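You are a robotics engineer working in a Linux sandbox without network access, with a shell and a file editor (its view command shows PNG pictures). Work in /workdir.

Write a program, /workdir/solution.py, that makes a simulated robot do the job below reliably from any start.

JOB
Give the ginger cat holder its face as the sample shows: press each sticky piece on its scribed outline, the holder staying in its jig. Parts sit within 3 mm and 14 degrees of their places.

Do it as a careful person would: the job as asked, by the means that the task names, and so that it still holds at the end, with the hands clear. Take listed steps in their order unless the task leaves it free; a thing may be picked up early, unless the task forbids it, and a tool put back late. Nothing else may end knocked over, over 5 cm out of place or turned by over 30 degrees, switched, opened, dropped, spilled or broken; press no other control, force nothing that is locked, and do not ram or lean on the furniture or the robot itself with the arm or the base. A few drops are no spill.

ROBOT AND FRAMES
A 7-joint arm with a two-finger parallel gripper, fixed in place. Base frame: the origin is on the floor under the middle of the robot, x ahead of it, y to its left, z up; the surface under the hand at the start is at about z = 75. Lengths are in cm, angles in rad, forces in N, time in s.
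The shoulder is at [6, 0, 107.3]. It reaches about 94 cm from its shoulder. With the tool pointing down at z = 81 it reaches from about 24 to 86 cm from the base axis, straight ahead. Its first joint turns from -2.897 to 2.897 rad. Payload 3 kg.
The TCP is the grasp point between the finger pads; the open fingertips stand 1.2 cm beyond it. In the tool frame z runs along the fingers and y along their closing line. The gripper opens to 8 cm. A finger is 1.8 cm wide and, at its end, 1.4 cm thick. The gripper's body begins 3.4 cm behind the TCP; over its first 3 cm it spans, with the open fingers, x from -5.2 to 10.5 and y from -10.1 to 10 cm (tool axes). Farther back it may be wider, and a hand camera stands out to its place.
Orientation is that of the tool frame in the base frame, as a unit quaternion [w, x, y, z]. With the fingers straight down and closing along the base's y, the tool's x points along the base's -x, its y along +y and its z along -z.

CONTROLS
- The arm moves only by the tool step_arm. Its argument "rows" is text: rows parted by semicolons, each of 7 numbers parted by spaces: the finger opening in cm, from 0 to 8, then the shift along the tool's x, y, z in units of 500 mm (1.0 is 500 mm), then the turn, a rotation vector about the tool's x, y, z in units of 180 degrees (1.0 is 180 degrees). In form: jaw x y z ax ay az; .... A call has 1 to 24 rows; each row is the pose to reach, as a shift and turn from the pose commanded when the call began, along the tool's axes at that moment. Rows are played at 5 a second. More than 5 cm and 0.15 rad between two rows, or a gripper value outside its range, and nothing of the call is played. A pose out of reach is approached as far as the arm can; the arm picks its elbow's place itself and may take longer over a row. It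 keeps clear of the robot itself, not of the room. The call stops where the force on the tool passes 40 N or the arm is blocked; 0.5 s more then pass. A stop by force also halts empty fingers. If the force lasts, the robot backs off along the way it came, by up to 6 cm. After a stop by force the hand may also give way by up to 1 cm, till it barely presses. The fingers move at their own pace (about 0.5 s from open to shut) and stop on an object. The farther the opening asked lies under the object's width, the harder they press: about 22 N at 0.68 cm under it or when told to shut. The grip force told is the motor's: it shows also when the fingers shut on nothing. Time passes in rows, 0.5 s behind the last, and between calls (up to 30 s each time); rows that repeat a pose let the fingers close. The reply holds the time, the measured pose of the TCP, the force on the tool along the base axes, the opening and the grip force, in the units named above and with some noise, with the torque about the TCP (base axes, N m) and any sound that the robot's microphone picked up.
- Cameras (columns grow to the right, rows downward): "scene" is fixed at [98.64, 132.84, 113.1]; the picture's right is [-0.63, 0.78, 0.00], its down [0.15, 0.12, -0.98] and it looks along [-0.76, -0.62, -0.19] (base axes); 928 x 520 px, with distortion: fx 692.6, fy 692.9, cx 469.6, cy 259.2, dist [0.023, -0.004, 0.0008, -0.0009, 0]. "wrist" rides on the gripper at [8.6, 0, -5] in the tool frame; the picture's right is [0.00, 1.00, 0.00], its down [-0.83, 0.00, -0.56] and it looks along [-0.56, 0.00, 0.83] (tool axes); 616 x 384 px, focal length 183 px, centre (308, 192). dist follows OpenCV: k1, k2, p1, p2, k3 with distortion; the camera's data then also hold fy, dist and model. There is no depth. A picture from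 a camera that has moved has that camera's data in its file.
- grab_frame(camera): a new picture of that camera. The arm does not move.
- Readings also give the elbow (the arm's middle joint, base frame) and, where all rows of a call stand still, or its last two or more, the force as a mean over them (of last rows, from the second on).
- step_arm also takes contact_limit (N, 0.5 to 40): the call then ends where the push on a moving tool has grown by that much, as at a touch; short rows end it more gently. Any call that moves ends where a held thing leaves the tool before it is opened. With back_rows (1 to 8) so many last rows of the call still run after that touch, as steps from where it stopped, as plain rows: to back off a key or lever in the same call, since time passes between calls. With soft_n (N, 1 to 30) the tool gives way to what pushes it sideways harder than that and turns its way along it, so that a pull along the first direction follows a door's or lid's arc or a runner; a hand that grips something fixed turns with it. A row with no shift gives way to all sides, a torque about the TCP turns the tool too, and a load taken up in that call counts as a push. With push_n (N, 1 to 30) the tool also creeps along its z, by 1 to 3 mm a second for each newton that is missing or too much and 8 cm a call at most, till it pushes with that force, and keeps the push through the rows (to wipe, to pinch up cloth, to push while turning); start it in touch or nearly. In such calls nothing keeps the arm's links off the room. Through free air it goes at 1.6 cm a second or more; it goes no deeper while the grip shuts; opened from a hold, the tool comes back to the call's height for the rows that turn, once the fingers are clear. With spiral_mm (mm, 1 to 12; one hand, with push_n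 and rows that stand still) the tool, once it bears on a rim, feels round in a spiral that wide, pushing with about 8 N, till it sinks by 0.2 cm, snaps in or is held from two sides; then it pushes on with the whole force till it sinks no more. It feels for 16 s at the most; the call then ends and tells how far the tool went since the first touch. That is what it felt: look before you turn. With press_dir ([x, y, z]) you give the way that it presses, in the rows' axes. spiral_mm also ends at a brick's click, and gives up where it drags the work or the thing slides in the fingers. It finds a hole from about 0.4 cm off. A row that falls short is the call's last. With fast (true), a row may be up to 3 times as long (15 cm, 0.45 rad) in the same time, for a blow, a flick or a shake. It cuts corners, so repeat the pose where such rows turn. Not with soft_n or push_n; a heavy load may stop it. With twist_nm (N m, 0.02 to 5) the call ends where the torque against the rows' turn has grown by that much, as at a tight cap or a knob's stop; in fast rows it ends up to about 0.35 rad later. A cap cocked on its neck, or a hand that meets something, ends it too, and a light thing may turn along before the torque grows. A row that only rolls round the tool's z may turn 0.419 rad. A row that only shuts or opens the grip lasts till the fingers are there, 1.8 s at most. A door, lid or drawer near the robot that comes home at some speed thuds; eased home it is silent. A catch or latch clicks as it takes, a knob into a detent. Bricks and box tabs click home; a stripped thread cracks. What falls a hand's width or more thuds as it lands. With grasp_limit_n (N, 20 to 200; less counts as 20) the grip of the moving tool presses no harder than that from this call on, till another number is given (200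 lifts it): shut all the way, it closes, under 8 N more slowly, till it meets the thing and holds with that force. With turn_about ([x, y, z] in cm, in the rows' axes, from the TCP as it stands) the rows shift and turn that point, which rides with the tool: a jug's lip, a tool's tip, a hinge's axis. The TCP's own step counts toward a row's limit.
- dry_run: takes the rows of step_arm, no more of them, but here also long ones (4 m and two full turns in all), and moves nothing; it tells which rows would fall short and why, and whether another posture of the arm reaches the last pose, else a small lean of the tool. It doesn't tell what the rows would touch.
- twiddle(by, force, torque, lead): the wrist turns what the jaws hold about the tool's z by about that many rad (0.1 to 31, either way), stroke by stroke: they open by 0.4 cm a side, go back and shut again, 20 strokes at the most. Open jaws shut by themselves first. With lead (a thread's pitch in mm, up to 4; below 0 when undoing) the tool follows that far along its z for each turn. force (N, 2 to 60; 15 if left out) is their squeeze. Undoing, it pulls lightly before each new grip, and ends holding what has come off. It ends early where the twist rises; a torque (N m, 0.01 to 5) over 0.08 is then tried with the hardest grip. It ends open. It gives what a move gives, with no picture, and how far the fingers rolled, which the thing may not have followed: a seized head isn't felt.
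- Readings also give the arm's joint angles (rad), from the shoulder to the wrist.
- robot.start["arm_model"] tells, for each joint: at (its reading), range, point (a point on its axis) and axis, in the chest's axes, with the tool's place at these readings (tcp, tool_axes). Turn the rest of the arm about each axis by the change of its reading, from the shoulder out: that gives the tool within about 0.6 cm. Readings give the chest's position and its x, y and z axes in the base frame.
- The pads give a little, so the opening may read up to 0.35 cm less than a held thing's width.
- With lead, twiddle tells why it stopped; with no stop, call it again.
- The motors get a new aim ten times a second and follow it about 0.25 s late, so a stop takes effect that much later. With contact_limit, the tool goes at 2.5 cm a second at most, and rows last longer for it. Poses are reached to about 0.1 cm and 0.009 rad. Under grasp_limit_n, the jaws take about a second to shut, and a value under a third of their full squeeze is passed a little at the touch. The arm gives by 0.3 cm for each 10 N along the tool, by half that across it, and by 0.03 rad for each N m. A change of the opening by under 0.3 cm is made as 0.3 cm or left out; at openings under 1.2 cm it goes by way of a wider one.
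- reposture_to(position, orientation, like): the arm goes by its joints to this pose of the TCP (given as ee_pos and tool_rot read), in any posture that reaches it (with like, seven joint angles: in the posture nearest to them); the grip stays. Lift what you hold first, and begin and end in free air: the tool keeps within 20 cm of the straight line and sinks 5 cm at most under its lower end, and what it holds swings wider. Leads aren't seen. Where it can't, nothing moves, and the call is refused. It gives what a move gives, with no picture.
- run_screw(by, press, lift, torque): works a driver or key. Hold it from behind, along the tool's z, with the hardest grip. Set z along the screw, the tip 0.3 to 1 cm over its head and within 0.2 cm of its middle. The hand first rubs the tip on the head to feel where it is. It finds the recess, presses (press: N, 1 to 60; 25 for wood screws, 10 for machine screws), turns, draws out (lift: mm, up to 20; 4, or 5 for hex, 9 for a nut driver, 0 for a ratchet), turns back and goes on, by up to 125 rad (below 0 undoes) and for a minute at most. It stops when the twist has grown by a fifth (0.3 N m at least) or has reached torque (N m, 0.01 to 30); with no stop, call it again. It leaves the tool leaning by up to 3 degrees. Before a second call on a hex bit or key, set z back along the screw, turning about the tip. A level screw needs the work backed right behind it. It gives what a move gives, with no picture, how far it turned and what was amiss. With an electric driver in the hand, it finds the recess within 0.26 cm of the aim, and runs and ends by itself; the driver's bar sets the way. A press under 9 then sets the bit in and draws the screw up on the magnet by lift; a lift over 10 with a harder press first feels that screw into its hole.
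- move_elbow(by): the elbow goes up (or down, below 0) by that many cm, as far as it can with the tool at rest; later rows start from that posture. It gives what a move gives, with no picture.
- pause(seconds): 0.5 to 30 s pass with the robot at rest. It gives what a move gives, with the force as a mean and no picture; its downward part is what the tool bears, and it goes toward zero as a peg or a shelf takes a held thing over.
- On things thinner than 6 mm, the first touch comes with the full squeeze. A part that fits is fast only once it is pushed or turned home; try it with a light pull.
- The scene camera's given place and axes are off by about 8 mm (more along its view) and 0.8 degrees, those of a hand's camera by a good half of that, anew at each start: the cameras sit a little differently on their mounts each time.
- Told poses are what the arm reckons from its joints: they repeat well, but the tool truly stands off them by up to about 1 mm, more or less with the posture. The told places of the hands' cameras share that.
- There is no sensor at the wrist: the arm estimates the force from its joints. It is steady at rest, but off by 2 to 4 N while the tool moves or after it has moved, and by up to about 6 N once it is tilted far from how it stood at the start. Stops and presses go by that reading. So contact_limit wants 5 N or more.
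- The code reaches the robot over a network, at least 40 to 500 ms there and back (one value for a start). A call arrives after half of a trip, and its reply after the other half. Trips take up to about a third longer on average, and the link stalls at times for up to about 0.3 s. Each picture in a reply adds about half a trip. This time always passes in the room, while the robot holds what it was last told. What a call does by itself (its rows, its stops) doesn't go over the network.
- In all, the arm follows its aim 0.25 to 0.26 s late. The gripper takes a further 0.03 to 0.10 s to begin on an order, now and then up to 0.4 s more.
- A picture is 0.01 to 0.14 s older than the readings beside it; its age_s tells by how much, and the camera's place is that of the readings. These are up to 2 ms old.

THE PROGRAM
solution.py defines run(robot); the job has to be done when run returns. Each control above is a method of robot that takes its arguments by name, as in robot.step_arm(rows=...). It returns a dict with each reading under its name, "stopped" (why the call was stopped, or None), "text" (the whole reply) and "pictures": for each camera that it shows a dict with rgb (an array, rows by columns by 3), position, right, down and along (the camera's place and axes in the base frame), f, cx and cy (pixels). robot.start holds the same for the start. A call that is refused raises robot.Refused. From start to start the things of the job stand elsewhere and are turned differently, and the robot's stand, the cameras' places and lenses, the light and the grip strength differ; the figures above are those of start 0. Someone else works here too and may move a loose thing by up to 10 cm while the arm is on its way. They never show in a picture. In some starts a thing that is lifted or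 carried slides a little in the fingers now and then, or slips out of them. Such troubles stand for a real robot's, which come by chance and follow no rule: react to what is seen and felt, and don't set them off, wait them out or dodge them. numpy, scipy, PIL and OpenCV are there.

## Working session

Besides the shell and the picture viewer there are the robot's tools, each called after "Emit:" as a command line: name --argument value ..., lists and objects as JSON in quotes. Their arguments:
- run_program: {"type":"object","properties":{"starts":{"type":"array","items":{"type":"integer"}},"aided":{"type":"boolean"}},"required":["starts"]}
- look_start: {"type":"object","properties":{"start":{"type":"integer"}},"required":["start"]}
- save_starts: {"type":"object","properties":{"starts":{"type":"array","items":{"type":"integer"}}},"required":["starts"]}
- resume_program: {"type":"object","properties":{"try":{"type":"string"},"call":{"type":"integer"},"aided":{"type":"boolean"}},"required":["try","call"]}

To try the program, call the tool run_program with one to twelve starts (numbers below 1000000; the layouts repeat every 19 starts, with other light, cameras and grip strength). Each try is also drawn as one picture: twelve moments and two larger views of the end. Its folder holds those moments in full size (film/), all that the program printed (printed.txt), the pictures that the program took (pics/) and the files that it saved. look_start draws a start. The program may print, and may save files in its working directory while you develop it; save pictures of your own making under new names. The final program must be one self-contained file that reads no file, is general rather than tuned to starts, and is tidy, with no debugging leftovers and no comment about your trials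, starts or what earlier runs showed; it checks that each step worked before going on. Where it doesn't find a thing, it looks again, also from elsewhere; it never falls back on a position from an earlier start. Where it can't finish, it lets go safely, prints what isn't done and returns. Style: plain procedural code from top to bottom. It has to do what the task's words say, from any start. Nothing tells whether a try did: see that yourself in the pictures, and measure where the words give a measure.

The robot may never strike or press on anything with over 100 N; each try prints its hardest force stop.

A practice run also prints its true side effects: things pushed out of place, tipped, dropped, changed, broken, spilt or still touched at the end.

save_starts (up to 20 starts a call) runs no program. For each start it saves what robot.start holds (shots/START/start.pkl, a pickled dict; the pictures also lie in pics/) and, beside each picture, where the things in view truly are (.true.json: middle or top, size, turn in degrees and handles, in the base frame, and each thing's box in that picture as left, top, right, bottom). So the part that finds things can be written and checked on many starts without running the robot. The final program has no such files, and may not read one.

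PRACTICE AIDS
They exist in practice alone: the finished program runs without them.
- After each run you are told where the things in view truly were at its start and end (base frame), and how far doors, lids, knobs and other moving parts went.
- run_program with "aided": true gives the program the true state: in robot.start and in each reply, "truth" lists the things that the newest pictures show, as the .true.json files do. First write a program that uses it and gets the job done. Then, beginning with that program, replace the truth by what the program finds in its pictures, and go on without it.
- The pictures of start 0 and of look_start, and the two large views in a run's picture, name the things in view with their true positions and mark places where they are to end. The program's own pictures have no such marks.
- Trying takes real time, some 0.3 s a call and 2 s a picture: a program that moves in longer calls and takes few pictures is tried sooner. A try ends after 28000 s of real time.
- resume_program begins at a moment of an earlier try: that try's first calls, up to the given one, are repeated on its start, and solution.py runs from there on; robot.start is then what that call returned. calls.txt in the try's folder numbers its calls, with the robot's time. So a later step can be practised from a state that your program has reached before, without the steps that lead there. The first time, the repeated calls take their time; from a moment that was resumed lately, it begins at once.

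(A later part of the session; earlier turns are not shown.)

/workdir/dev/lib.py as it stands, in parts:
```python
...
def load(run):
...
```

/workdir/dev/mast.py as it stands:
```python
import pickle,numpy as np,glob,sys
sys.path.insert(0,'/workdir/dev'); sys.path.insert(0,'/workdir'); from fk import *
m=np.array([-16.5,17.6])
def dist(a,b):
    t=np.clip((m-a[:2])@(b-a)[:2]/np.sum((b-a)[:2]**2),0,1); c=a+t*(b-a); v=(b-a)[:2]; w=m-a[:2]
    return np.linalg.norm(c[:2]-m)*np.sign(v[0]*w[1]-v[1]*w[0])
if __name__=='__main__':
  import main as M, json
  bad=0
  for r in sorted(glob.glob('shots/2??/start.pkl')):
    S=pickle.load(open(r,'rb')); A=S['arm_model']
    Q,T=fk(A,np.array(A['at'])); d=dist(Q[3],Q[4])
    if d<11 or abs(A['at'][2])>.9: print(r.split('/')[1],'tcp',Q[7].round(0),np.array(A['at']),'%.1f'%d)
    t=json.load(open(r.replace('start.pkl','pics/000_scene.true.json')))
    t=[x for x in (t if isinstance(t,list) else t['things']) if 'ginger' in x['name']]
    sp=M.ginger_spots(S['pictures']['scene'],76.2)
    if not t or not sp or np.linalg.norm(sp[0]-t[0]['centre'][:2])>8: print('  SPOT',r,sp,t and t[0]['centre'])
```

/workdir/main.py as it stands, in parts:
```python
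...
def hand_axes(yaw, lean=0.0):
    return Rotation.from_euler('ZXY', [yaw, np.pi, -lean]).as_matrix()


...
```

```bash
cd /workdir
cat > dev/mast3.py <<'E'
from mast import *
import main as M
from scipy.optimize import least_squares
A=pickle.load(open('runs/026_start111/log.pkl','rb'))['start']['arm_model']
HAND=np.vstack([M.BODY,[(13,0,-6),(13,3,-8),(13,-3,-8),(0,5,1),(0,-5,1)]])
def ik(h,like):
    R0=M.hand_axes(*h[3:])
    def f(q):
        Q,T=fk(A,q); return np.r_[Q[7]-h[:3],30*(T.T-R0).ravel(),.05*(q-like)]
    return least_squares(f,np.array(like,float)).x
def clear(q):
    Q,T=fk(A,q); hand=Q[7]+HAND@T
    fore=np.linspace(Q[3],Q[4],10); wr=np.linspace(Q[4],Q[6],5)
    dm=lambda P:np.linalg.norm(P[:,:2]-m,axis=1).min()
    up=np.linspace(Q[1]-[0,0,20],Q[1],5); up=np.vstack([up,np.linspace(Q[1],Q[2],8)])
    return dist(Q[3],Q[4]),dm(wr),dm(hand),np.linalg.norm(hand[:,None]-up,axis=2).min(),Q
def show(q0,q1):
    a=fk(A,q0)[0][7]; b=fk(A,q1)[0][7]; out=[]
    for t in np.linspace(0,1,7):
        d,w,h,s,Q=clear(q0+t*(q1-q0)); u=(b-a)/np.linalg.norm(b-a); off=np.linalg.norm(np.cross(Q[7]-a,u))
        out.append('%.0f/%.0f/%.0f/%.0f/%.0f'%(d,w,h,s,off))
    print(q1,'tcp',b.round(0),'elb',Q[3].round(0),'\n     ',' '.join(out))
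if __name__=='__main__':
    q=np.array(A['at']); D=M.DEG
    for h,like in [((-34,18,120,215*D,0),(1.6,-.7,.9,2.2,.6,1.4,1.5)),((-6,2,130,300*D,0),(2.6,-1.1,.2,2.3,.2,1.9,0)),((10,12,130,250*D,0),(1.2,-1.1,0,2.3,0,1.9,0)),((2,57,100,274*D,0),(1.64,0,0,2.25,0,.9,0))]:
        q1=ik(np.array(h),np.array(like)); show(q,q1); q=q1
E
cd dev; cd ..; PYTHONPATH=dev python dev/mast3.py
```

```text
Traceback (most recent call last):
  File "/workdir/dev/mast3.py", line 2, in <module>
    import main as M
  File "/workdir/main.py", line 12, in <module>
    import cv2
ModuleNotFoundError: No module named 'cv2'
```

```bash
cd /workdir && wc -l main.py && sed -n 1,420p main.py
```

```text
1023 main.py
"""Gives the ginger cat holder its face.

The hand camera is calibrated on the holder's scribed outlines. Each piece is then found, laid on
its outline, checked, pressed on with the shut fingertips and checked again.

Lengths are in cm. The holder's frame has its origin in the holder's middle, +y towards the ears;
the sample's easel stands on its -x side. A piece's pose is (x, y, z of its underside, yaw). A hand
pose is (x, y, z, yaw, lean): yaw points to the camera's side, lean tips the hand over to that side.
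"""
from collections import namedtuple

import cv2
import numpy as np
from scipy.ndimage import uniform_filter1d
from scipy.optimize import least_squares, minimize
from scipy.spatial.transform import Rotation

DEG = np.pi / 180
UP = np.array([0, 0, 1.0, 0, 0])
CAMERA = np.array([8.6, 0, -5.0])   # the hand camera in the tool frame
EDGE = np.array([0.88, 0, 1.22])    # the fingertips' edge on the camera's side
FINGER = np.array([0.88, 1.4])      # half a finger's width, and its thickness
BODY = np.array([(-5.2, y, -4.4) for y in (-1.8, 0, 1.8)] + [(x, y, -3.4) for x in (5, 7, 9, 10.5) for y in (-2, 2)]
                + [(x, y, -3.4) for x in (-2.9, 0, 2.9) for y in np.linspace(-10.1, 10.1, 17)])
WRIST = np.array([0, 0, -22.0])
WRIST_RANGE = 152 * DEG
SHOULDER = np.array([6.0, 0])
ELBOW_UP = (0, 0, 2.25, 0, .9, 0)   # the joints after the first one in an easy posture
REACH = 78.0                        # from the shoulder to the wrist, seen from above
TABLE = 75.0
JIG_HEIGHT = 1.2                    # the holder's top over the table, until it has been felt
POST_RISE = 0.2                     # the rest's posts over the holder's top
THICK = 0.3
CARRY = 1.6                         # the height over the holder at which pieces are carried
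LIMITS = (.77, .83, .9, 1.1)        # the share of the allowed error that is accepted, turn by turn
PRESS_FORCE = 16.0
SPRING = 0.057                      # how far the arm gives for each newton of a press
SKEW = 0.3                          # how far it then gives outwards, for each cm upwards
SILHOUETTE = np.array([(-5.2, -4.25), (5.2, -4.25), (5.2, 2.5), (4.55, 4.3), (1.75, 2.5),
                       (-1.75, 2.5), (-4.55, 4.3), (-5.2, 2.5)])
SQUARE = np.array([(-1, -1), (1, -1), (1, 1), (-1, 1)])
JIG = SQUARE * (6.2, 5.4) + (0, .1)
JIG_STOPS = [SQUARE * (5.95, 2.2) + (0, -.6), SQUARE * (1.2, .3) + (0, 2.9), SQUARE * (3, .3) + (0, -4.6)]
REST_MARGIN = SQUARE * (1.9, 2.8) + (0, -.5)    # how far the rest's plate stands out round its posts

# corners and radius: its face; period: the turn after which it looks alike; hue: log r/g, log b/g;
# squeeze and slack: the opening under its width that holds it, and over its width that frees it;
# post: the half sizes of the post it stands on; sink: how far the fingertips go below it there.
Kind = namedtuple('Kind', 'corners radius period hue squeeze slack post sink')
KINDS = {
    'ear': Kind([(-.766, -.4), (.766, -.4), (0, .8)], .095, 120 * DEG, (.38, .05), .3, .35, (.4, .4), .04),
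    'nose': Kind([(-.395, .197), (0, -.394), (.395, .197)], .21, 120 * DEG, (.42, -.1), .3, .35, (.4, .4), 0),
    'eye': Kind([(0, 0)], .65, 5 * DEG, (-.22, -.55), .3, .35, (.4, .4), 0),
    'whisker': Kind([(-1.17, 0), (1.17, 0)], .225, 180 * DEG, None, .45, .24, (.8, .2), -.05),
}

# twist: the hand's yaw less the piece's; ahead: how far the fingertips' edge lies past the piece's
# middle; sink: how far it lies below the piece's underside.
Grip = namedtuple('Grip', 'twist lean ahead sink', defaults=(0, 0, .88, 0))

# The outlines, from the far side to the near one. The grips keep the hand off the easel and the other
# pieces; spot is where the piece is pressed, from its middle.
Slot = namedtuple('Slot', 'name kind x y turn grip spot', defaults=(Grip(), (0, 0)))
FACE = [
    Slot('left ear', 'ear', -3.9, 2.59, 14 * DEG, Grip(lean=20 * DEG, ahead=.35)),
    Slot('left eye', 'eye', -1.8, .69, 0, Grip(twist=-15 * DEG)),
    Slot('lower left whisker', 'whisker', -2.8, -2.815, 14 * DEG),
    Slot('upper left whisker', 'whisker', -3, -1.115, -10 * DEG, Grip(lean=20 * DEG, ahead=-.85), (0, .2)),
    Slot('nose', 'nose', 0, -1.28, 0),
    Slot('right ear', 'ear', 3.9, 2.59, -14 * DEG),
    Slot('right eye', 'eye', 1.8, .69, 0, Grip(twist=15 * DEG)),
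    Slot('lower right whisker', 'whisker', 2.8, -2.815, -14 * DEG),
    Slot('upper right whisker', 'whisker', 3, -1.115, -170 * DEG, Grip(ahead=-.85), (-.7, -.25)),
]

# Camera places in the holder's frame: x, y, height over the holder, the hand's yaw.
CALIBRATION_VIEWS = [(-2, 0, 16, -170 * DEG), (0, -4, 15, -90 * DEG), (6, -3, 13, -50 * DEG),
                     (7, 4, 15, 40 * DEG), (4, 0, 11.5, 0)]
CLOSE_VIEW = (7.8, 0, 8.5, 0)
FACE_VIEWS = [(0, -2.5, 13, -90 * DEG), (3, 0, 12, 0)]
SEARCH_PLACES = [(15, 0), (15, 11), (15, -11), (3, 0), (27, 0), (2, -12), (2, 12)]


class Trouble(Exception):
    """The job can't be carried on."""


# ---------------------------------------------------------------- geometry

def rot2(angle):
    return np.array([[np.cos(angle), -np.sin(angle)], [np.sin(angle), np.cos(angle)]])


def wrap(angle, period=2 * np.pi):
    return (angle + period / 2) % period - period / 2


def ramp(value, zero, one):
    return np.clip((value - zero) / (one - zero), 0, 1)


def at_height(xy, z):
    return np.concatenate([xy, np.broadcast_to(z, xy.shape[:-1])[..., None]], -1)


def plane_grid(centre, z, half, step, yaw=0.0):
    ticks = np.arange(-round(half / step), round(half / step) + 1) * step
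    return at_height(np.stack(np.meshgrid(ticks, ticks), -1) @ rot2(yaw).T + centre[:2], z)


def rim(kind, step=0.05):
    """Points round a piece's edge, and the outward normals there."""
    corners, radius = np.array(KINDS[kind].corners, float), KINDS[kind].radius
    headings = np.linspace(0, 2 * np.pi, 721) + 1e-3
    normals = np.c_[np.cos(headings), np.sin(headings)]
    points = corners[(normals @ corners.T).argmax(1)] + radius * normals
    length = np.r_[0, np.cumsum(np.linalg.norm(np.diff(points, axis=0), axis=1))]
    even = np.arange(0, length[-1], step)
    return [np.column_stack([np.interp(even, length, v) for v in a.T]) for a in (points, normals)]


RIMS = {kind: rim(kind) for kind in KINDS}


def rim_at(kind, pose):
    points, normals = (a @ rot2(pose[3]).T for a in RIMS[kind])
    return points + pose[:2], normals


def turned_towards(pose, yaw, period):
    """The pose that looks the same and whose yaw is nearest to a given one."""
    return np.append(pose[:3], yaw + wrap(pose[3] - yaw, period))


def hand_axes(yaw, lean=0.0):
    return Rotation.from_euler('ZXY', [yaw, np.pi, -lean]).as_matrix()


def hand_with(point, tool_point, yaw, lean=0.0):
    """The hand pose that brings a point of the tool to a point in the room."""
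    return np.array([*(point - hand_axes(yaw, lean) @ tool_point), yaw, lean])


def bearing(place):
    return np.arctan2(place[1] - SHOULDER[1], place[0] - SHOULDER[0])


def easy_yaw(hand):
    """The yaw in the middle of the wrist's range at this place."""
    return bearing(hand) + 225 * DEG


def give(hand, force):
    """How far the hand gives way when it presses down with a force."""
    return SPRING * force * np.array([*rot2(bearing(hand)) @ [SKEW, 0], 1, 0, 0])


def within_reach(hand):
    """A hand pose, drawn in towards the shoulder if need be."""
    out = (hand[:3] + hand_axes(*hand[3:]) @ WRIST)[:2] - SHOULDER
    return hand - np.append(out * max(0, 1 - REACH / np.linalg.norm(out)), [0, 0, 0])


def from_holder(state, xy):
    return state['holder'][:2] + np.asarray(xy) @ rot2(state['holder'][2]).T


def to_holder(state, xy):
    return (xy[..., :2] - state['holder'][:2]) @ rot2(state['holder'][2])


def place_of(state, slot):
    xy = from_holder(state, state['outlines'][FACE.index(slot)])
    return np.array([*xy, state['top'], state['holder'][2] + slot.turn])


def offset_from(state, slot, piece):
    """How far a piece lies off its outline, in the holder's frame: x, y and turn."""
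    miss = piece - place_of(state, slot)
    return np.append(miss[:2] @ rot2(state['holder'][2]), wrap(miss[3]))


def error(offset):
    """An offset as a share of what the job allows."""
    return max(np.linalg.norm(offset[:2]) / .3, abs(offset[2]) / (14 * DEG))


def mounted(state):
    """The kinds and poses of the pieces that lie on their outlines."""
    return [(slot.kind, place_of(state, slot) + [*rot2(state['holder'][2]) @ offset[:2], 0, offset[2]])
            for slot, offset in state['lying'].items()]


def is_among(pose, others):
    return any(np.linalg.norm(pose[:2] - other[:2]) < .7 for other in others)


def is_mounted(state, kind, pose):
    return is_among(pose, [at for other, at in mounted(state) if (other == 'whisker') == (kind == 'whisker')])


def over_holder(state, pose):
    return cv2.pointPolygonTest(np.float32(SILHOUETTE), tuple(map(float, to_holder(state, pose))), False) > 0


def over_jig(state, pose):
    return np.abs(to_holder(state, pose)).max() < 7


def on_post(state, pose):
    return pose[2] > state['top'] - .18 and not over_jig(state, pose)


def hits_easel(state, hand):
    points = hand[:3] + BODY @ hand_axes(*hand[3:]).T
    x, y = to_holder(state, points).T
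    return np.any((x < -7.8) & (y < 4.5) & (points[:, 2] - state['top'] < np.minimum(1.36 * y + 6.6, 9)))


# ---------------------------------------------------------------- pictures

def project(pic, points):
    d = points - pic['position']
    z = np.maximum(d @ pic['along'], 1e-3)
    x, y = d @ pic['right'] / z, d @ pic['down'] / z
    if 'dist' in pic:
        k1, k2, p1, p2, k3 = pic['dist']
        r = np.minimum(x * x + y * y, 1.5)
        gain = 1 + k1 * r + k2 * r * r + k3 * r ** 3
        x, y = (x * gain + 2 * p1 * x * y + p2 * (r + 2 * x * x),
                y * gain + 2 * p2 * x * y + p1 * (r + 2 * y * y))
    return np.stack([pic['cx'] + pic['f'] * x, pic['cy'] + pic.get('fy', pic['f']) * y], -1)


def at_pixels(image, uv):
    uv = np.clip(uv - 0.5, -9, 4000).astype(np.float32)
    return cv2.remap(image, uv[..., 0], uv[..., 1], cv2.INTER_LINEAR)


def sample(pic, image, points):
    """An image's values at a two-dimensional array of points in the room."""
    return at_pixels(image, project(pic, points))


def remounted(pic, mount):
    """The picture with its camera shifted and turned by the mount's error."""
    axes = np.column_stack([pic['right'], pic['down'], pic['along']])
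    right, down, along = (axes @ Rotation.from_rotvec(mount[3:]).as_matrix()).T
    return dict(pic, position=pic['position'] + axes @ mount[:3], right=right, down=down, along=along)


def climb(score, steps):
    """The offsets from zero at which a score is highest."""
    simplex = np.vstack([np.zeros(len(steps)), np.diag(steps)])
    return minimize(lambda v: -score(v), simplex[0], method='Nelder-Mead',
                    options=dict(initial_simplex=simplex, xatol=1e-3, fatol=1e-3)).x


def peaks(score, count, apart):
    score = score.copy()
    for _ in range(count):
        row, column = np.unravel_index(score.argmax(), score.shape)
        yield score[row, column], (row, column)
        cv2.circle(score, (int(column), int(row)), apart, -9, -1)


# ---------------------------------------------------------------- seeing the holder

def ginger(rgb):
    r, g, b = np.moveaxis(rgb.astype(np.float32) + 4, -1, 0)
    return ramp(b / r, .45, .32) * ramp(g / r, .72, .62) * ramp(g / r, .25, .33) * ramp(r, 35, 60)


def ginger_spots(pic, z):
    """The places within reach that look most ginger, the best first."""
    grid = plane_grid(np.zeros(2), z, 88, 0.4)
    score = cv2.blur(sample(pic, ginger(pic['rgb']), grid), (17, 17))
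    out = np.linalg.norm(grid[..., :2] - SHOULDER, axis=-1)
    return [grid[at][:2] for value, at in peaks(score * (out > 25) * (out < REACH + 6), 3, 25) if value > 0.1]


def match_silhouette(pic, near, z, half):
    """The best match of the holder's shape: its score and its x, y and yaw."""
    step = 0.2
    grid = plane_grid(near, z, half, step)
    image = sample(pic, ginger(pic['rgb']), grid)
    matches = []
    for yaw in np.arange(0, 360, 4) * DEG:
        mask = np.zeros((81, 81), np.float32)
        cv2.fillPoly(mask, [np.int32((SILHOUETTE @ rot2(yaw).T / step + 40) * 16)], 1, shift=4)
        band = cv2.dilate(mask, cv2.getStructuringElement(cv2.MORPH_ELLIPSE, (13, 13))) - mask
        score, at = next(peaks(cv2.filter2D(image, -1, mask / mask.sum() - band / band.sum()), 1, 1))
        matches.append((score, np.array([*grid[at][:2], yaw])))
    return max(matches, key=lambda match: match[0])


def marks(pic):
    """Thin dark lines on ginger ground, and that ground."""
    smooth = cv2.GaussianBlur(pic['rgb'], (0, 0), .6)
    closed = cv2.morphologyEx(smooth, cv2.MORPH_CLOSE, np.ones((5, 5), np.uint8))
    depth = np.log(closed[..., 0] + np.float32(8)) - np.log(smooth[..., 0] + np.float32(8))
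    ground = cv2.erode(ginger(closed), np.ones((3, 3), np.uint8))
    return np.minimum(depth, .2) * ground, ground


def find_outline(pic, dark, kind, near, z, yaw, reach):
    """The pixel at which the middle of a scribed outline shows."""
    step, half = .03, 56
    points, normals = RIMS[kind]
    stencil = np.zeros((2 * half + 1, 2 * half + 1), np.float32)
    cv2.polylines(stencil, [np.int32(((points - .05 * normals) / step + half) * 16)], True, 1, shift=4)
    stencil = cv2.GaussianBlur(stencil, (0, 0), 1.8) - cv2.GaussianBlur(stencil, (0, 0), 4.4)
    image = sample(pic, dark, plane_grid(near, z, half * step + reach, step, yaw))
    score = cv2.matchTemplate(image, stencil, cv2.TM_CCORR)
    score = cv2.resize(score, None, fx=5, fy=5, interpolation=cv2.INTER_CUBIC)
    shift = (np.array(cv2.minMaxLoc(score)[3]) - (len(score) - 1) / 2) * step / 5
    return project(pic, at_height(near + rot2(yaw) @ shift, z))


def calibrate(state, pics):
    """Fits the camera's mount, the outlines and the holder's pose to views of the bare holder."""
    top, nominal = state['top'], np.array([(slot.x, slot.y) for slot in FACE])
    pics = [pic['raw'] for pic in pics]
    darks = [marks(pic)[0] for pic in pics]
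    poses = [match_silhouette(pic, state['holder'], top, 10)[1] for pic in pics]
    guesses = [nominal @ rot2(pose[2]).T + pose[:2] for pose in poses]
    mount, outlines, yaw = np.zeros(6), guesses[-1], poses[-1][2]
    for reach in (.55, .3, .15):
        seen = np.array([[find_outline(remounted(pic, mount), dark, slot.kind, xy, top, yaw + slot.turn, reach)
                          for slot, xy in zip(FACE, guess)] for pic, dark, guess in zip(pics, darks, guesses)])

        def misses(v):
            points = at_height(v[6:].reshape(-1, 2), top)
            pixels = np.array([project(remounted(pic, v[:6]), points) for pic in pics])
            return np.r_[(pixels - seen).ravel(), .6 * v[:3], 30 * v[3:6]]

        fit = least_squares(misses, np.r_[mount, outlines.ravel()], loss='soft_l1', f_scale=.4)
        mount, outlines = fit.x[:6], fit.x[6:].reshape(-1, 2)
        guesses = [outlines] * len(pics)
        yaw = np.angle(np.vdot((nominal - nominal.mean(0)) @ [1, 1j], outlines @ [1, 1j]))
    centre = outlines.mean(0) - rot2(yaw) @ nominal.mean(0)
    if np.abs(fit.fun[:-6]).reshape(len(pics), -1).mean(1).max() > 0.6:
        return False
    grid = plane_grid(centre, top, 5.2, .04, yaw)
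    pattern = np.median([sample(remounted(pic, mount), dark, grid) for pic, dark in zip(pics, darks)], 0)
    state.update(mount=mount, holder=np.array([*centre, yaw]), outlines=(outlines - centre) @ rot2(yaw),
                 pattern=pattern - cv2.GaussianBlur(pattern, (0, 0), 6))
    return True


def match_marks(state, pic, dark, ground, reach):
    """Lays the holder's stitches and outlines over a picture: how well they agree, and x, y, yaw and rise."""
    step, top, pattern, last = .04, state['top'], state['pattern'], state['holder']
    tries = []
    for yaw in last[2] + np.linspace(-5, 5, 5) * reach * DEG:
        score = cv2.matchTemplate(sample(pic, dark, plane_grid(last, top, 5.2 + reach, step, yaw)), pattern, cv2.TM_CCORR)
        _, value, _, at = cv2.minMaxLoc(score)
        tries.append((value, np.array([*(last[:2] + rot2(yaw) @ (np.array(at) - len(score) // 2) * step), yaw, 0])))
    pose = max(tries, key=lambda t: t[0])[1]
    strong = pattern > .3 * pattern.max()
    points = plane_grid(np.zeros(2), top, 5.2, step)[strong][None, :, :2]
    free = np.eye(4)
    free[3, :2] = (last[:2] - pic['position'][:2]) / (top - pic['position'][2])

    def agreement(v):
        x, y, yaw, rise = pose + v @ free
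        seen = sample(pic, dark, at_height(points @ rot2(yaw).T + [x, y], top + rise))[0]
        return seen @ pattern[strong] / (1 + 4 * rise ** 2)

    pose = pose + climb(agreement, [.03, .03, .01, .05]) @ free
    grid = plane_grid(pose, top + pose[3], 5.2, step, pose[2])
    visible = sample(pic, ground, grid) > .5
    if visible.mean() < .1:
        return 0, pose
    return np.nan_to_num(np.corrcoef(sample(pic, dark, grid)[visible], pattern[visible])[0, 1]), pose


def track_holder(state, pic):
    """Updates the holder's pose, and the picture's height over it; tells whether the holder was found."""
    seen = marks(pic)
    near, far = (match_marks(state, pic, *seen, reach) for reach in (.24, .8))
    score, pose = far if far[0] > max(near[0] + .1, .5) else near
    if score < .4 or abs(pose[3]) > .25:
        return False
    state['holder'] = pose[:3]
    pic['position'] = pic['position'] - [0, 0, pose[3]]
    return True


# ---------------------------------------------------------------- seeing the pieces

def likeness(pic, kind):
    """An image that is higher by about 1 on pieces of a kind than beside them."""
    if kind not in pic:
        r, g, b = np.moveaxis(np.log(cv2.GaussianBlur(pic['rgb'].astype(np.float32), (0, 0), .6) + 8), -1, 0)
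        u, v = r - g, b - g
        if KINDS[kind].hue is None:
            pic[kind] = 2 * g - 2 * ramp(v, -.24, .1) - 3 * ramp(v, -.35, -.8) - 3 * np.maximum(abs(u - .03) - .08, 0)
        else:
            hue_u, hue_v = KINDS[kind].hue
            pic[kind] = ramp(hue_u * u + hue_v * v - abs(hue_u * v - hue_v * u), 0, hue_u ** 2 + hue_v ** 2)
    return pic[kind]


def far_side(pic, points, normals):
    """Where a piece shows its upper edge against the ground; elsewhere it shows its lower one."""
    return np.sum((pic['position'][:2] - points) * normals, 1) < 0


def clearness(pic, kind, pose):
    """How well the weakest parts of a piece's edge show, from about 0 to 1."""
    points, normals = rim_at(kind, pose)
    pairs = np.array([at_height(points - .2 * normals, pose[2] + THICK),
                      at_height(points + .2 * normals, pose[2] + THICK * far_side(pic, points, normals))])
    inside, outside = sample(pic, likeness(pic, kind), pairs)
    contrast = np.minimum(np.minimum(inside, np.median(inside)) - outside, 1)
    return np.sort(uniform_filter1d(contrast, 5, mode='wrap'))[:len(contrast) // 16].mean()


def spot_pieces(pic, kind, near, z, half, count):
```

```bash
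cd /workdir && sed -n 420,760p main.py
```

```text
def spot_pieces(pic, kind, near, z, half, count):
    """Rough poses of what looks like a piece lying at about this height, the best first."""
    step, pad = .1, 18
    grid = plane_grid(near, z + THICK / 2, half + pad * step, step)
    image = cv2.GaussianBlur(sample(pic, likeness(pic, kind), grid), (0, 0), .6)
    size = len(image) - 2 * pad
    points, normals = (a[np.linspace(0, len(a), 14, endpoint=False).astype(int)] for a in RIMS[kind])
    turns = np.arange(0, KINDS[kind].period - 1e-6, 7.5 * DEG)
    scores = []
    for turn in turns:
        inner, outer = (np.int32(np.round((points + w * normals) @ rot2(turn).T / step)) + pad for w in (-.17, .22))
        contrast = np.minimum([image[j:j + size, i:i + size] - image[l:l + size, k:k + size]
                               for (i, j), (k, l) in zip(inner, outer)], 1)
        scores.append((contrast.mean(0) + contrast.min(0)) / 2)
    best = np.argmax(scores, 0)
    return [np.array([*grid[row + pad, column + pad, :2], z, turns[best[row, column]]])
            for value, (row, column) in peaks(np.max(scores, 0), count, 10) if value > .15]


def trace_edge(pic, kind, pose):
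    """A piece's edge as seen round a pose: its heights, its pixels and its weighted normals."""
    points, normals = rim_at(kind, pose)
    heights = THICK * far_side(pic, points, normals)
    uv, beside = (project(pic, at_height(points + w * normals @ rot2(np.pi / 2), pose[2] + heights)) for w in (0, .01))
    outward = (beside - uv) @ rot2(np.pi / 2) / np.linalg.norm(beside - uv, axis=1, keepdims=True)
    steps = np.linspace(-3, 4, 15)
    profiles = at_pixels(likeness(pic, kind), uv[:, None] + outward[:, None] * steps[:, None])
    fall = np.maximum(-np.diff(profiles, axis=1), 0) ** 2
    strength = fall.sum(1, keepdims=True) + 1e-6
    offsets = fall @ (steps[1:] + steps[:-1])[:, None] / 2 / strength
    return heights, uv + outward * offsets, outward, np.minimum(np.sqrt(strength[:, 0] / np.median(strength)), 1)


def fit_piece(pics, kind, pose):
    """Refines a pose on the edge that shows, which blur may swell; with two views its height as well."""
    free = np.eye(4)[[True, True, len(pics) > 1, kind != 'eye']]
    for _ in range(4):
        edges = [trace_edge(pic, kind, pose) for pic in pics]

        def misses(v):
            moved, rows = pose + v[1:] @ free, [v[1:]]
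            for pic, (heights, seen, outward, weights) in zip(pics, edges):
                shown = project(pic, at_height(rim_at(kind, moved)[0], moved[2] + heights))
                rows.append(weights * (np.sum((shown - seen) * outward, 1) + v[0]))
            return np.concatenate(rows)

        step = least_squares(misses, np.zeros(len(free) + 1), loss='soft_l1', f_scale=.4, max_nfev=12).x
        pose = pose + np.clip(step[1:], -.4, .4) @ free
    return pose


def piece_near(pic, kind, near, half):
    """The piece nearest to an expected pose, with the yaw that is nearest to that pose's; or None."""
    found = []
    for pose in spot_pieces(pic, kind, near, near[2], half, 3):
        pose = fit_piece([pic], kind, turned_towards(pose, near[3], KINDS[kind].period))
        if clearness(pic, kind, pose) > .33:
            found.append(pose)
    return min(found, key=lambda pose: np.linalg.norm(pose[:2] - near[:2]), default=None)


def has_colour(state, pic, kind, pose):
    """Tells a whisker from pale lines and edges, by the colour of the first one that was found."""
    if kind != 'whisker':
        return True
    line = at_height(pose[:2] + np.outer(np.linspace(-1, 1, 9), rot2(pose[3])[:, 0]), pose[2] + THICK)
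    r, g, b = np.log(np.median(sample(pic, pic['rgb'], line[None])[0], 0) + 8)
    tint = np.array([r - g, b - g])
    miss = np.linalg.norm(tint - state.setdefault('cream', tint))
    return on_post(state, pose) and miss < .25 or miss < .17 * clearness(pic, kind, pose)


def pieces_in(state, pics, kind, near, half):
    """The loose pieces that show in both of two views, the clearest first."""
    found = []
    for rough in spot_pieces(pics[0], kind, near, state['top'], half, 20):
        if to_holder(state, rough)[0] < -7:
            continue
        ray = np.append(rough[:3] + [0, 0, THICK / 2] - pics[0]['position'], 0)
        along_ray = [rough + ray * rise / ray[2] for rise in np.arange(-1.6, .7, .1)]
        pose = fit_piece(pics, kind, max(along_ray, key=lambda pose: clearness(pics[1], kind, pose)))
        clear = [clearness(pic, kind, pose) for pic in pics]
        if min(clear) > .25 and sum(clear) > .7 and -1.5 < pose[2] - state['top'] < .9:
            if not is_mounted(state, kind, pose) and not is_among(pose, [other for _, other in found]):
                found.append((sum(clear), pose))
    found = [pose for _, pose in sorted(found, key=lambda entry: -entry[0])]
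    return [pose for pose in found if any(has_colour(state, pic, kind, pose) for pic in pics)]


# ---------------------------------------------------------------- choosing a grip

def across(kind, twist):
    """A piece's width between the fingers, and where the middle of that width lies."""
    spread = RIMS[kind][0] @ rot2(twist)[:, 1]
    return np.ptp(spread), (spread.max() + spread.min()) / 2


def grip_pose(kind, piece, grip):
    yaw = piece[3] + grip.twist
    xy = piece[:2] + rot2(yaw) @ [grip.ahead, across(kind, grip.twist)[1]]
    return hand_with(at_height(xy, piece[2] - grip.sink), EDGE, yaw, grip.lean)


def grips_for(kind):
    """The grips in which the fingers cover the two places where they first meet the piece."""
    ways = [(0, ahead) for ahead in (.88, .6, 1.15, .3, 1.45, 0, 1.75, -.4, 2.15, -.85, 2.6, -1.05)]
    ways += [(20 * DEG, ahead) for ahead in (.35, -.85, -1.05)]
    grips = []
    for twist in np.radians([0, 75, 90, 105, 180, 255, 270, 285] if kind == 'whisker' else range(0, 360, 15)):
        x, y = (RIMS[kind][0] @ rot2(twist)).T
        for lean, ahead in ways:
            covered = y[(x < ahead - .12) & (x > ahead - (.7 if lean else 1.64))]
            if len(covered) and np.ptp(covered) > np.ptp(y) - .005:
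                grips.append(Grip(twist, lean, ahead))
    return grips


def rest_plate(state, posts):
    """The outline of the plate that the posts stand on."""
    turn = rot2(state['rest yaw'])
    xy = np.array(posts)[:, :2] @ turn
    return (np.where(SQUARE < 0, xy.min(0), xy.max(0)) + REST_MARGIN) @ turn.T


def obstacles(state, piece):
    """Points along the upper edges of what stands round a piece."""
    top = state['top']
    loose, posts = ([(kind, pose) for kind in KINDS for pose in state[name][kind]] for name in ('loose', 'posts'))
    pieces = mounted(state) + [(kind, pose) for kind, pose in loose if not is_among(pose, [piece])]
    blocks = [(from_holder(state, SILHOUETTE), top), (from_holder(state, JIG), top - .4)]
    blocks += [(from_holder(state, stop), top - .1) for stop in JIG_STOPS]
    blocks += [(SQUARE * KINDS[kind].post @ rot2(post[3]).T + post[:2], post[2]) for kind, post in posts]
    if standing := [pose for _, pose in loose + posts if on_post(state, pose)]:
        blocks.append((rest_plate(state, standing), top - .6))
    return np.vstack([at_height(rim_at(kind, pose)[0], pose[2] + THICK) for kind, pose in pieces] +
                     [at_height(np.vstack(np.linspace(xy, np.roll(xy, 1, 0), 60)), z) for xy, z in blocks])


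def opening_for(state, kind, piece, grip):
    return across(kind, grip.twist)[0] + (1 if on_post(state, piece) else .45 if over_jig(state, piece) else .6)


def room_for(state, points, kind, piece, grip, opening):
    """How far the fingers stay from all obstacles in this grip; far below 0 if the hand can't get there."""
    hand = grip_pose(kind, piece, grip)
    if abs(wrap(hand[3] - easy_yaw(hand))) > WRIST_RANGE or hits_easel(state, hand):
        return -9
    if (within_reach(hand) != hand).any() or grip.lean and piece[2] < state['top'] - .3:
        return -9
    x, y, z = ((points[points[:, 2] > piece[2] + .15] - hand[:3]) @ hand_axes(*hand[3:])).T
    depth = EDGE[2] - z
    apart = np.max([abs(x) - FINGER[0], abs(y) - opening / 2 - FINGER[1], -3 * depth], 0)
    return np.min(apart - .2 * np.maximum(depth - THICK, 0), initial=1)


def plan_transfer(state, slot, piece):
    """A grip, the turn from the slot's pose at which to lay the piece, and a post if it must be parked first.

    None if no grip has room enough. A piece that lies well enough to be left is not worth a tight grip.
    """
    kind, points = slot.kind, obstacles(state, piece)
    flips = (0, np.pi) if kind == 'whisker' else (0,)
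    targets = [(flip, None) for flip in flips]
    if not on_post(state, piece):
        targets += [(flip, post) for flip in flips for post in state['posts'][kind][-2:]]
    failures = [hand for at, hand in state['failed'] if is_among(piece, [at])]
    own = [slot.grip._replace(twist=slot.grip.twist + flip) for flip in flips]
    needed = -1 if on_post(state, piece) else -.15
    if error(offset_from(state, slot, piece)) < .95:
        needed = .02 + .1 * len(failures)
    plans = []
    for grip in own + grips_for(kind):
        room = min(room_for(state, points, kind, piece, grip, opening_for(state, kind, piece, grip)), .2)
        if room < needed:
            continue
        hand, width = grip_pose(kind, piece, grip), across(kind, grip.twist)[0]
        cost = .1 * width + .02 * abs(grip.ahead - FINGER[0]) + .05 * grip.lean + .001 * abs(wrap(hand[3] - easy_yaw(hand)))
        cost += sum(.5 * np.exp(-np.linalg.norm((hand - tried)[:2]) - 2 * abs(wrap(hand[3] - tried[3], np.pi)))
                    for tried in failures)
        for flip, post in targets:
            target = (place_of(state, slot) if post is None else post) + [0, 0, 0, flip]
            least = min(room, room_for(state, points, kind, target, grip, width + KINDS[kind].slack))
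            bonus = 0 if post is not None else .3 if grip is own[flips.index(flip)] else .08
            plans.append((3 * least + bonus - cost, grip, flip, post))
    score, *plan = max(plans, key=lambda plan: plan[0], default=[-9])
    return plan if score > -5 else None


# ---------------------------------------------------------------- moving the arm

def note(state, reply):
    w, x, y, z = reply['tool_rot']
    axes = Rotation.from_quat([x, y, z, w]).as_matrix()
    hand = np.array([*reply['ee_pos'], np.arctan2(axes[1, 0], axes[0, 0]), np.arcsin(-axes[2, 0])])
    state.update(hand=hand, axes=axes, gap=reply['finger_gap'], stopped=reply.get('stopped'),
                 force=np.array(reply.get('mean force', reply['force'])))


def path_through(poses, step):
    """Evenly spaced hand poses from the first of some to the last, within the wrist's range."""
    poses = [np.array([*pose[:3], easy_yaw(pose) + wrap(pose[3] - easy_yaw(pose)), pose[4]]) for pose in poses]
    path = []
    for start, end in zip(poses, poses[1:]):
        rows = max(1, np.linalg.norm((end - start)[:3]) / step, np.linalg.norm((end - start)[3:]) / .135)
        path += list(np.linspace(start, end, int(np.ceil(rows)) + 1)[1:])
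    return path or poses


def move(robot, state, *goals, jaw=None, step=3.5, rest=1, **options):
    """Goes through hand poses; tells whether it got there without a stop."""
    if jaw is not None:
        state['jaw'] = jaw
    path = path_through([state['hand'], *goals], step)
    path += [path[-1]] * rest
    for first in range(0, len(path), 24):
        rows = []
        for pose in path[first:first + 24]:
            shift = state['axes'].T @ (pose[:3] - state['hand'][:3])
            turn = Rotation.from_matrix(state['axes'].T @ hand_axes(*pose[3:])).as_rotvec()
            rows.append(' '.join('%.6f' % v for v in (state['jaw'], *shift / 50, *turn / np.pi)))
        reply = robot.step_arm(rows=';'.join(rows), **options)
        note(state, reply)
        if reply['stopped'] or np.linalg.norm(state['hand'][:3] - pose[:3]) > 1.5:
            return False
    return True


def settle(robot, state, goal, step):
    """Goes down to a pose, feeling its way, and takes out what the arm falls short; False at a touch."""
    for _ in range(2):
        if not move(robot, state, goal, step=step, contact_limit=6):
            return False
        if np.abs(state['hand'] - goal)[:3].max() < .09:
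            break
    return True


def raised(hand, z):
    return np.array([hand[0], hand[1], max(hand[2], z), hand[3], hand[4]])


def route(state, goal, height):
    """Up, across and down: the fingertips cross this high over the holder, or higher to clear the easel."""
    for z in state['top'] + EDGE[2] + height + np.arange(0, 12, 2):
        up, over = raised(state['hand'], z), raised(goal, z)
        if not any(hits_easel(state, hand) for hand in path_through([up, over], 1)):
            break
    return [pose for pose, end in ((up, state['hand']), (over, goal)) if pose[2] > end[2] + .05] + [goal]


def travel(robot, state, goal, height, **options):
    """A move through free air, as far as the arm reaches. After a stop it is tried once more, higher up."""
    if state['hand'][2] < state['top'] + 2.2:
        move(robot, state, raised(state['hand'], state['top'] + 2.6), step=1)
    for extra in (0, 6):
        move(robot, state, *route(state, goal, height + extra), **options)
        if not state['stopped']:
            return
    raise Trouble('the arm was stopped on its way')


def swing_to(robot, state, goal):
    """A move high over the bench that ends with the elbow up, whatever the arm's posture was."""
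    move(robot, state, raised(state['hand'], goal[2]))
    x, y, z, w = Rotation.from_matrix(hand_axes(*goal[3:])).as_quat().tolist()
    try:
        note(state, robot.reposture_to(position=goal[:3].tolist(), orientation=[w, x, y, z],
                                       like=[float(bearing(goal)), *ELBOW_UP]))
    except robot.Refused:
        move(robot, state, goal)


def set_jaw(robot, state, opening):
    move(robot, state, jaw=opening, rest=2)


def holding(state):
    return state['jaw'] + .1 < state['gap'] < 3 and 'left the tool' not in (state['stopped'] or '')


def look(robot, state):
    """A picture of the hand camera, placed in the frame of the arm's readings."""
    pic = dict(robot.grab_frame(camera='wrist')['pictures']['wrist'])
    state['offsets'].append(pic['position'] - state['hand'][:3] - state['axes'] @ CAMERA)
    pic['position'] = pic['position'] - np.median(state['offsets'], 0)
    return dict(remounted(pic, state['mount']), raw=pic)


def look_from(robot, state, x, y, height, yaw, lean=0.0):
    """Looks from a place in the holder's frame; empty fingers are opened out of the way."""
    camera = at_height(from_holder(state, (x, y)), state['top'] + height)
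    goal = within_reach(hand_with(camera, CAMERA, state['holder'][2] + yaw, lean))
    travel(robot, state, goal, 5.3, jaw=None if holding(state) else 8)
    return look(robot, state)


# ---------------------------------------------------------------- the job

def find_holder(robot, state):
    """Finds the holder roughly: in the scene camera, then from above."""
    for count, turn in enumerate((0, -30 * DEG, 50 * DEG), 1):
        scene = robot.grab_frame(camera='scene')['pictures']['scene']
        for spot in ginger_spots(scene, state['top'])[:count]:
            xy = spot - rot2(bearing(spot)) @ [8, 0]
            swing_to(robot, state, within_reach(np.array([*xy, state['top'] + 24, bearing(spot) + np.pi + turn, 0])))
            score, pose = match_silhouette(look(robot, state), spot, state['top'], 24)
            if score > .65:
                state['holder'] = pose
                return
    raise Trouble('the ginger holder was not found')


def learn_holder(robot, state):
    """Calibrates the hand camera on the holder and feels the holder's height."""
    for _ in range(3):
        find_holder(robot, state)
        pics = [look_from(robot, state, *view) for view in CALIBRATION_VIEWS]
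        if not calibrate(state, pics):
            continue
        pic = look_from(robot, state, *CLOSE_VIEW)
        if not track_holder(state, pic):
            continue
        pics.append(pic)
        touch = hand_with(at_height(from_holder(state, (.9, 0)), state['top']), EDGE, state['holder'][2])
        set_jaw(robot, state, 0)
        if move(robot, state, touch + .3 * UP, step=.4, contact_limit=6):
            if move(robot, state, touch - .6 * UP, step=.05, contact_limit=5):
                continue
        state['top'] = state['hand'][2] - EDGE[2]
        move(robot, state, state['hand'] + 2 * UP)
        if calibrate(state, pics):
            return
    raise Trouble('the outlines on the holder could not be measured')


def view_face(robot, state, view=FACE_VIEWS[0]):
    """A picture of the holder from above. The holder is looked for anew if it has been moved."""
    for _ in range(3):
        pic = look_from(robot, state, *view)
        if track_holder(state, pic):
            return pic
```

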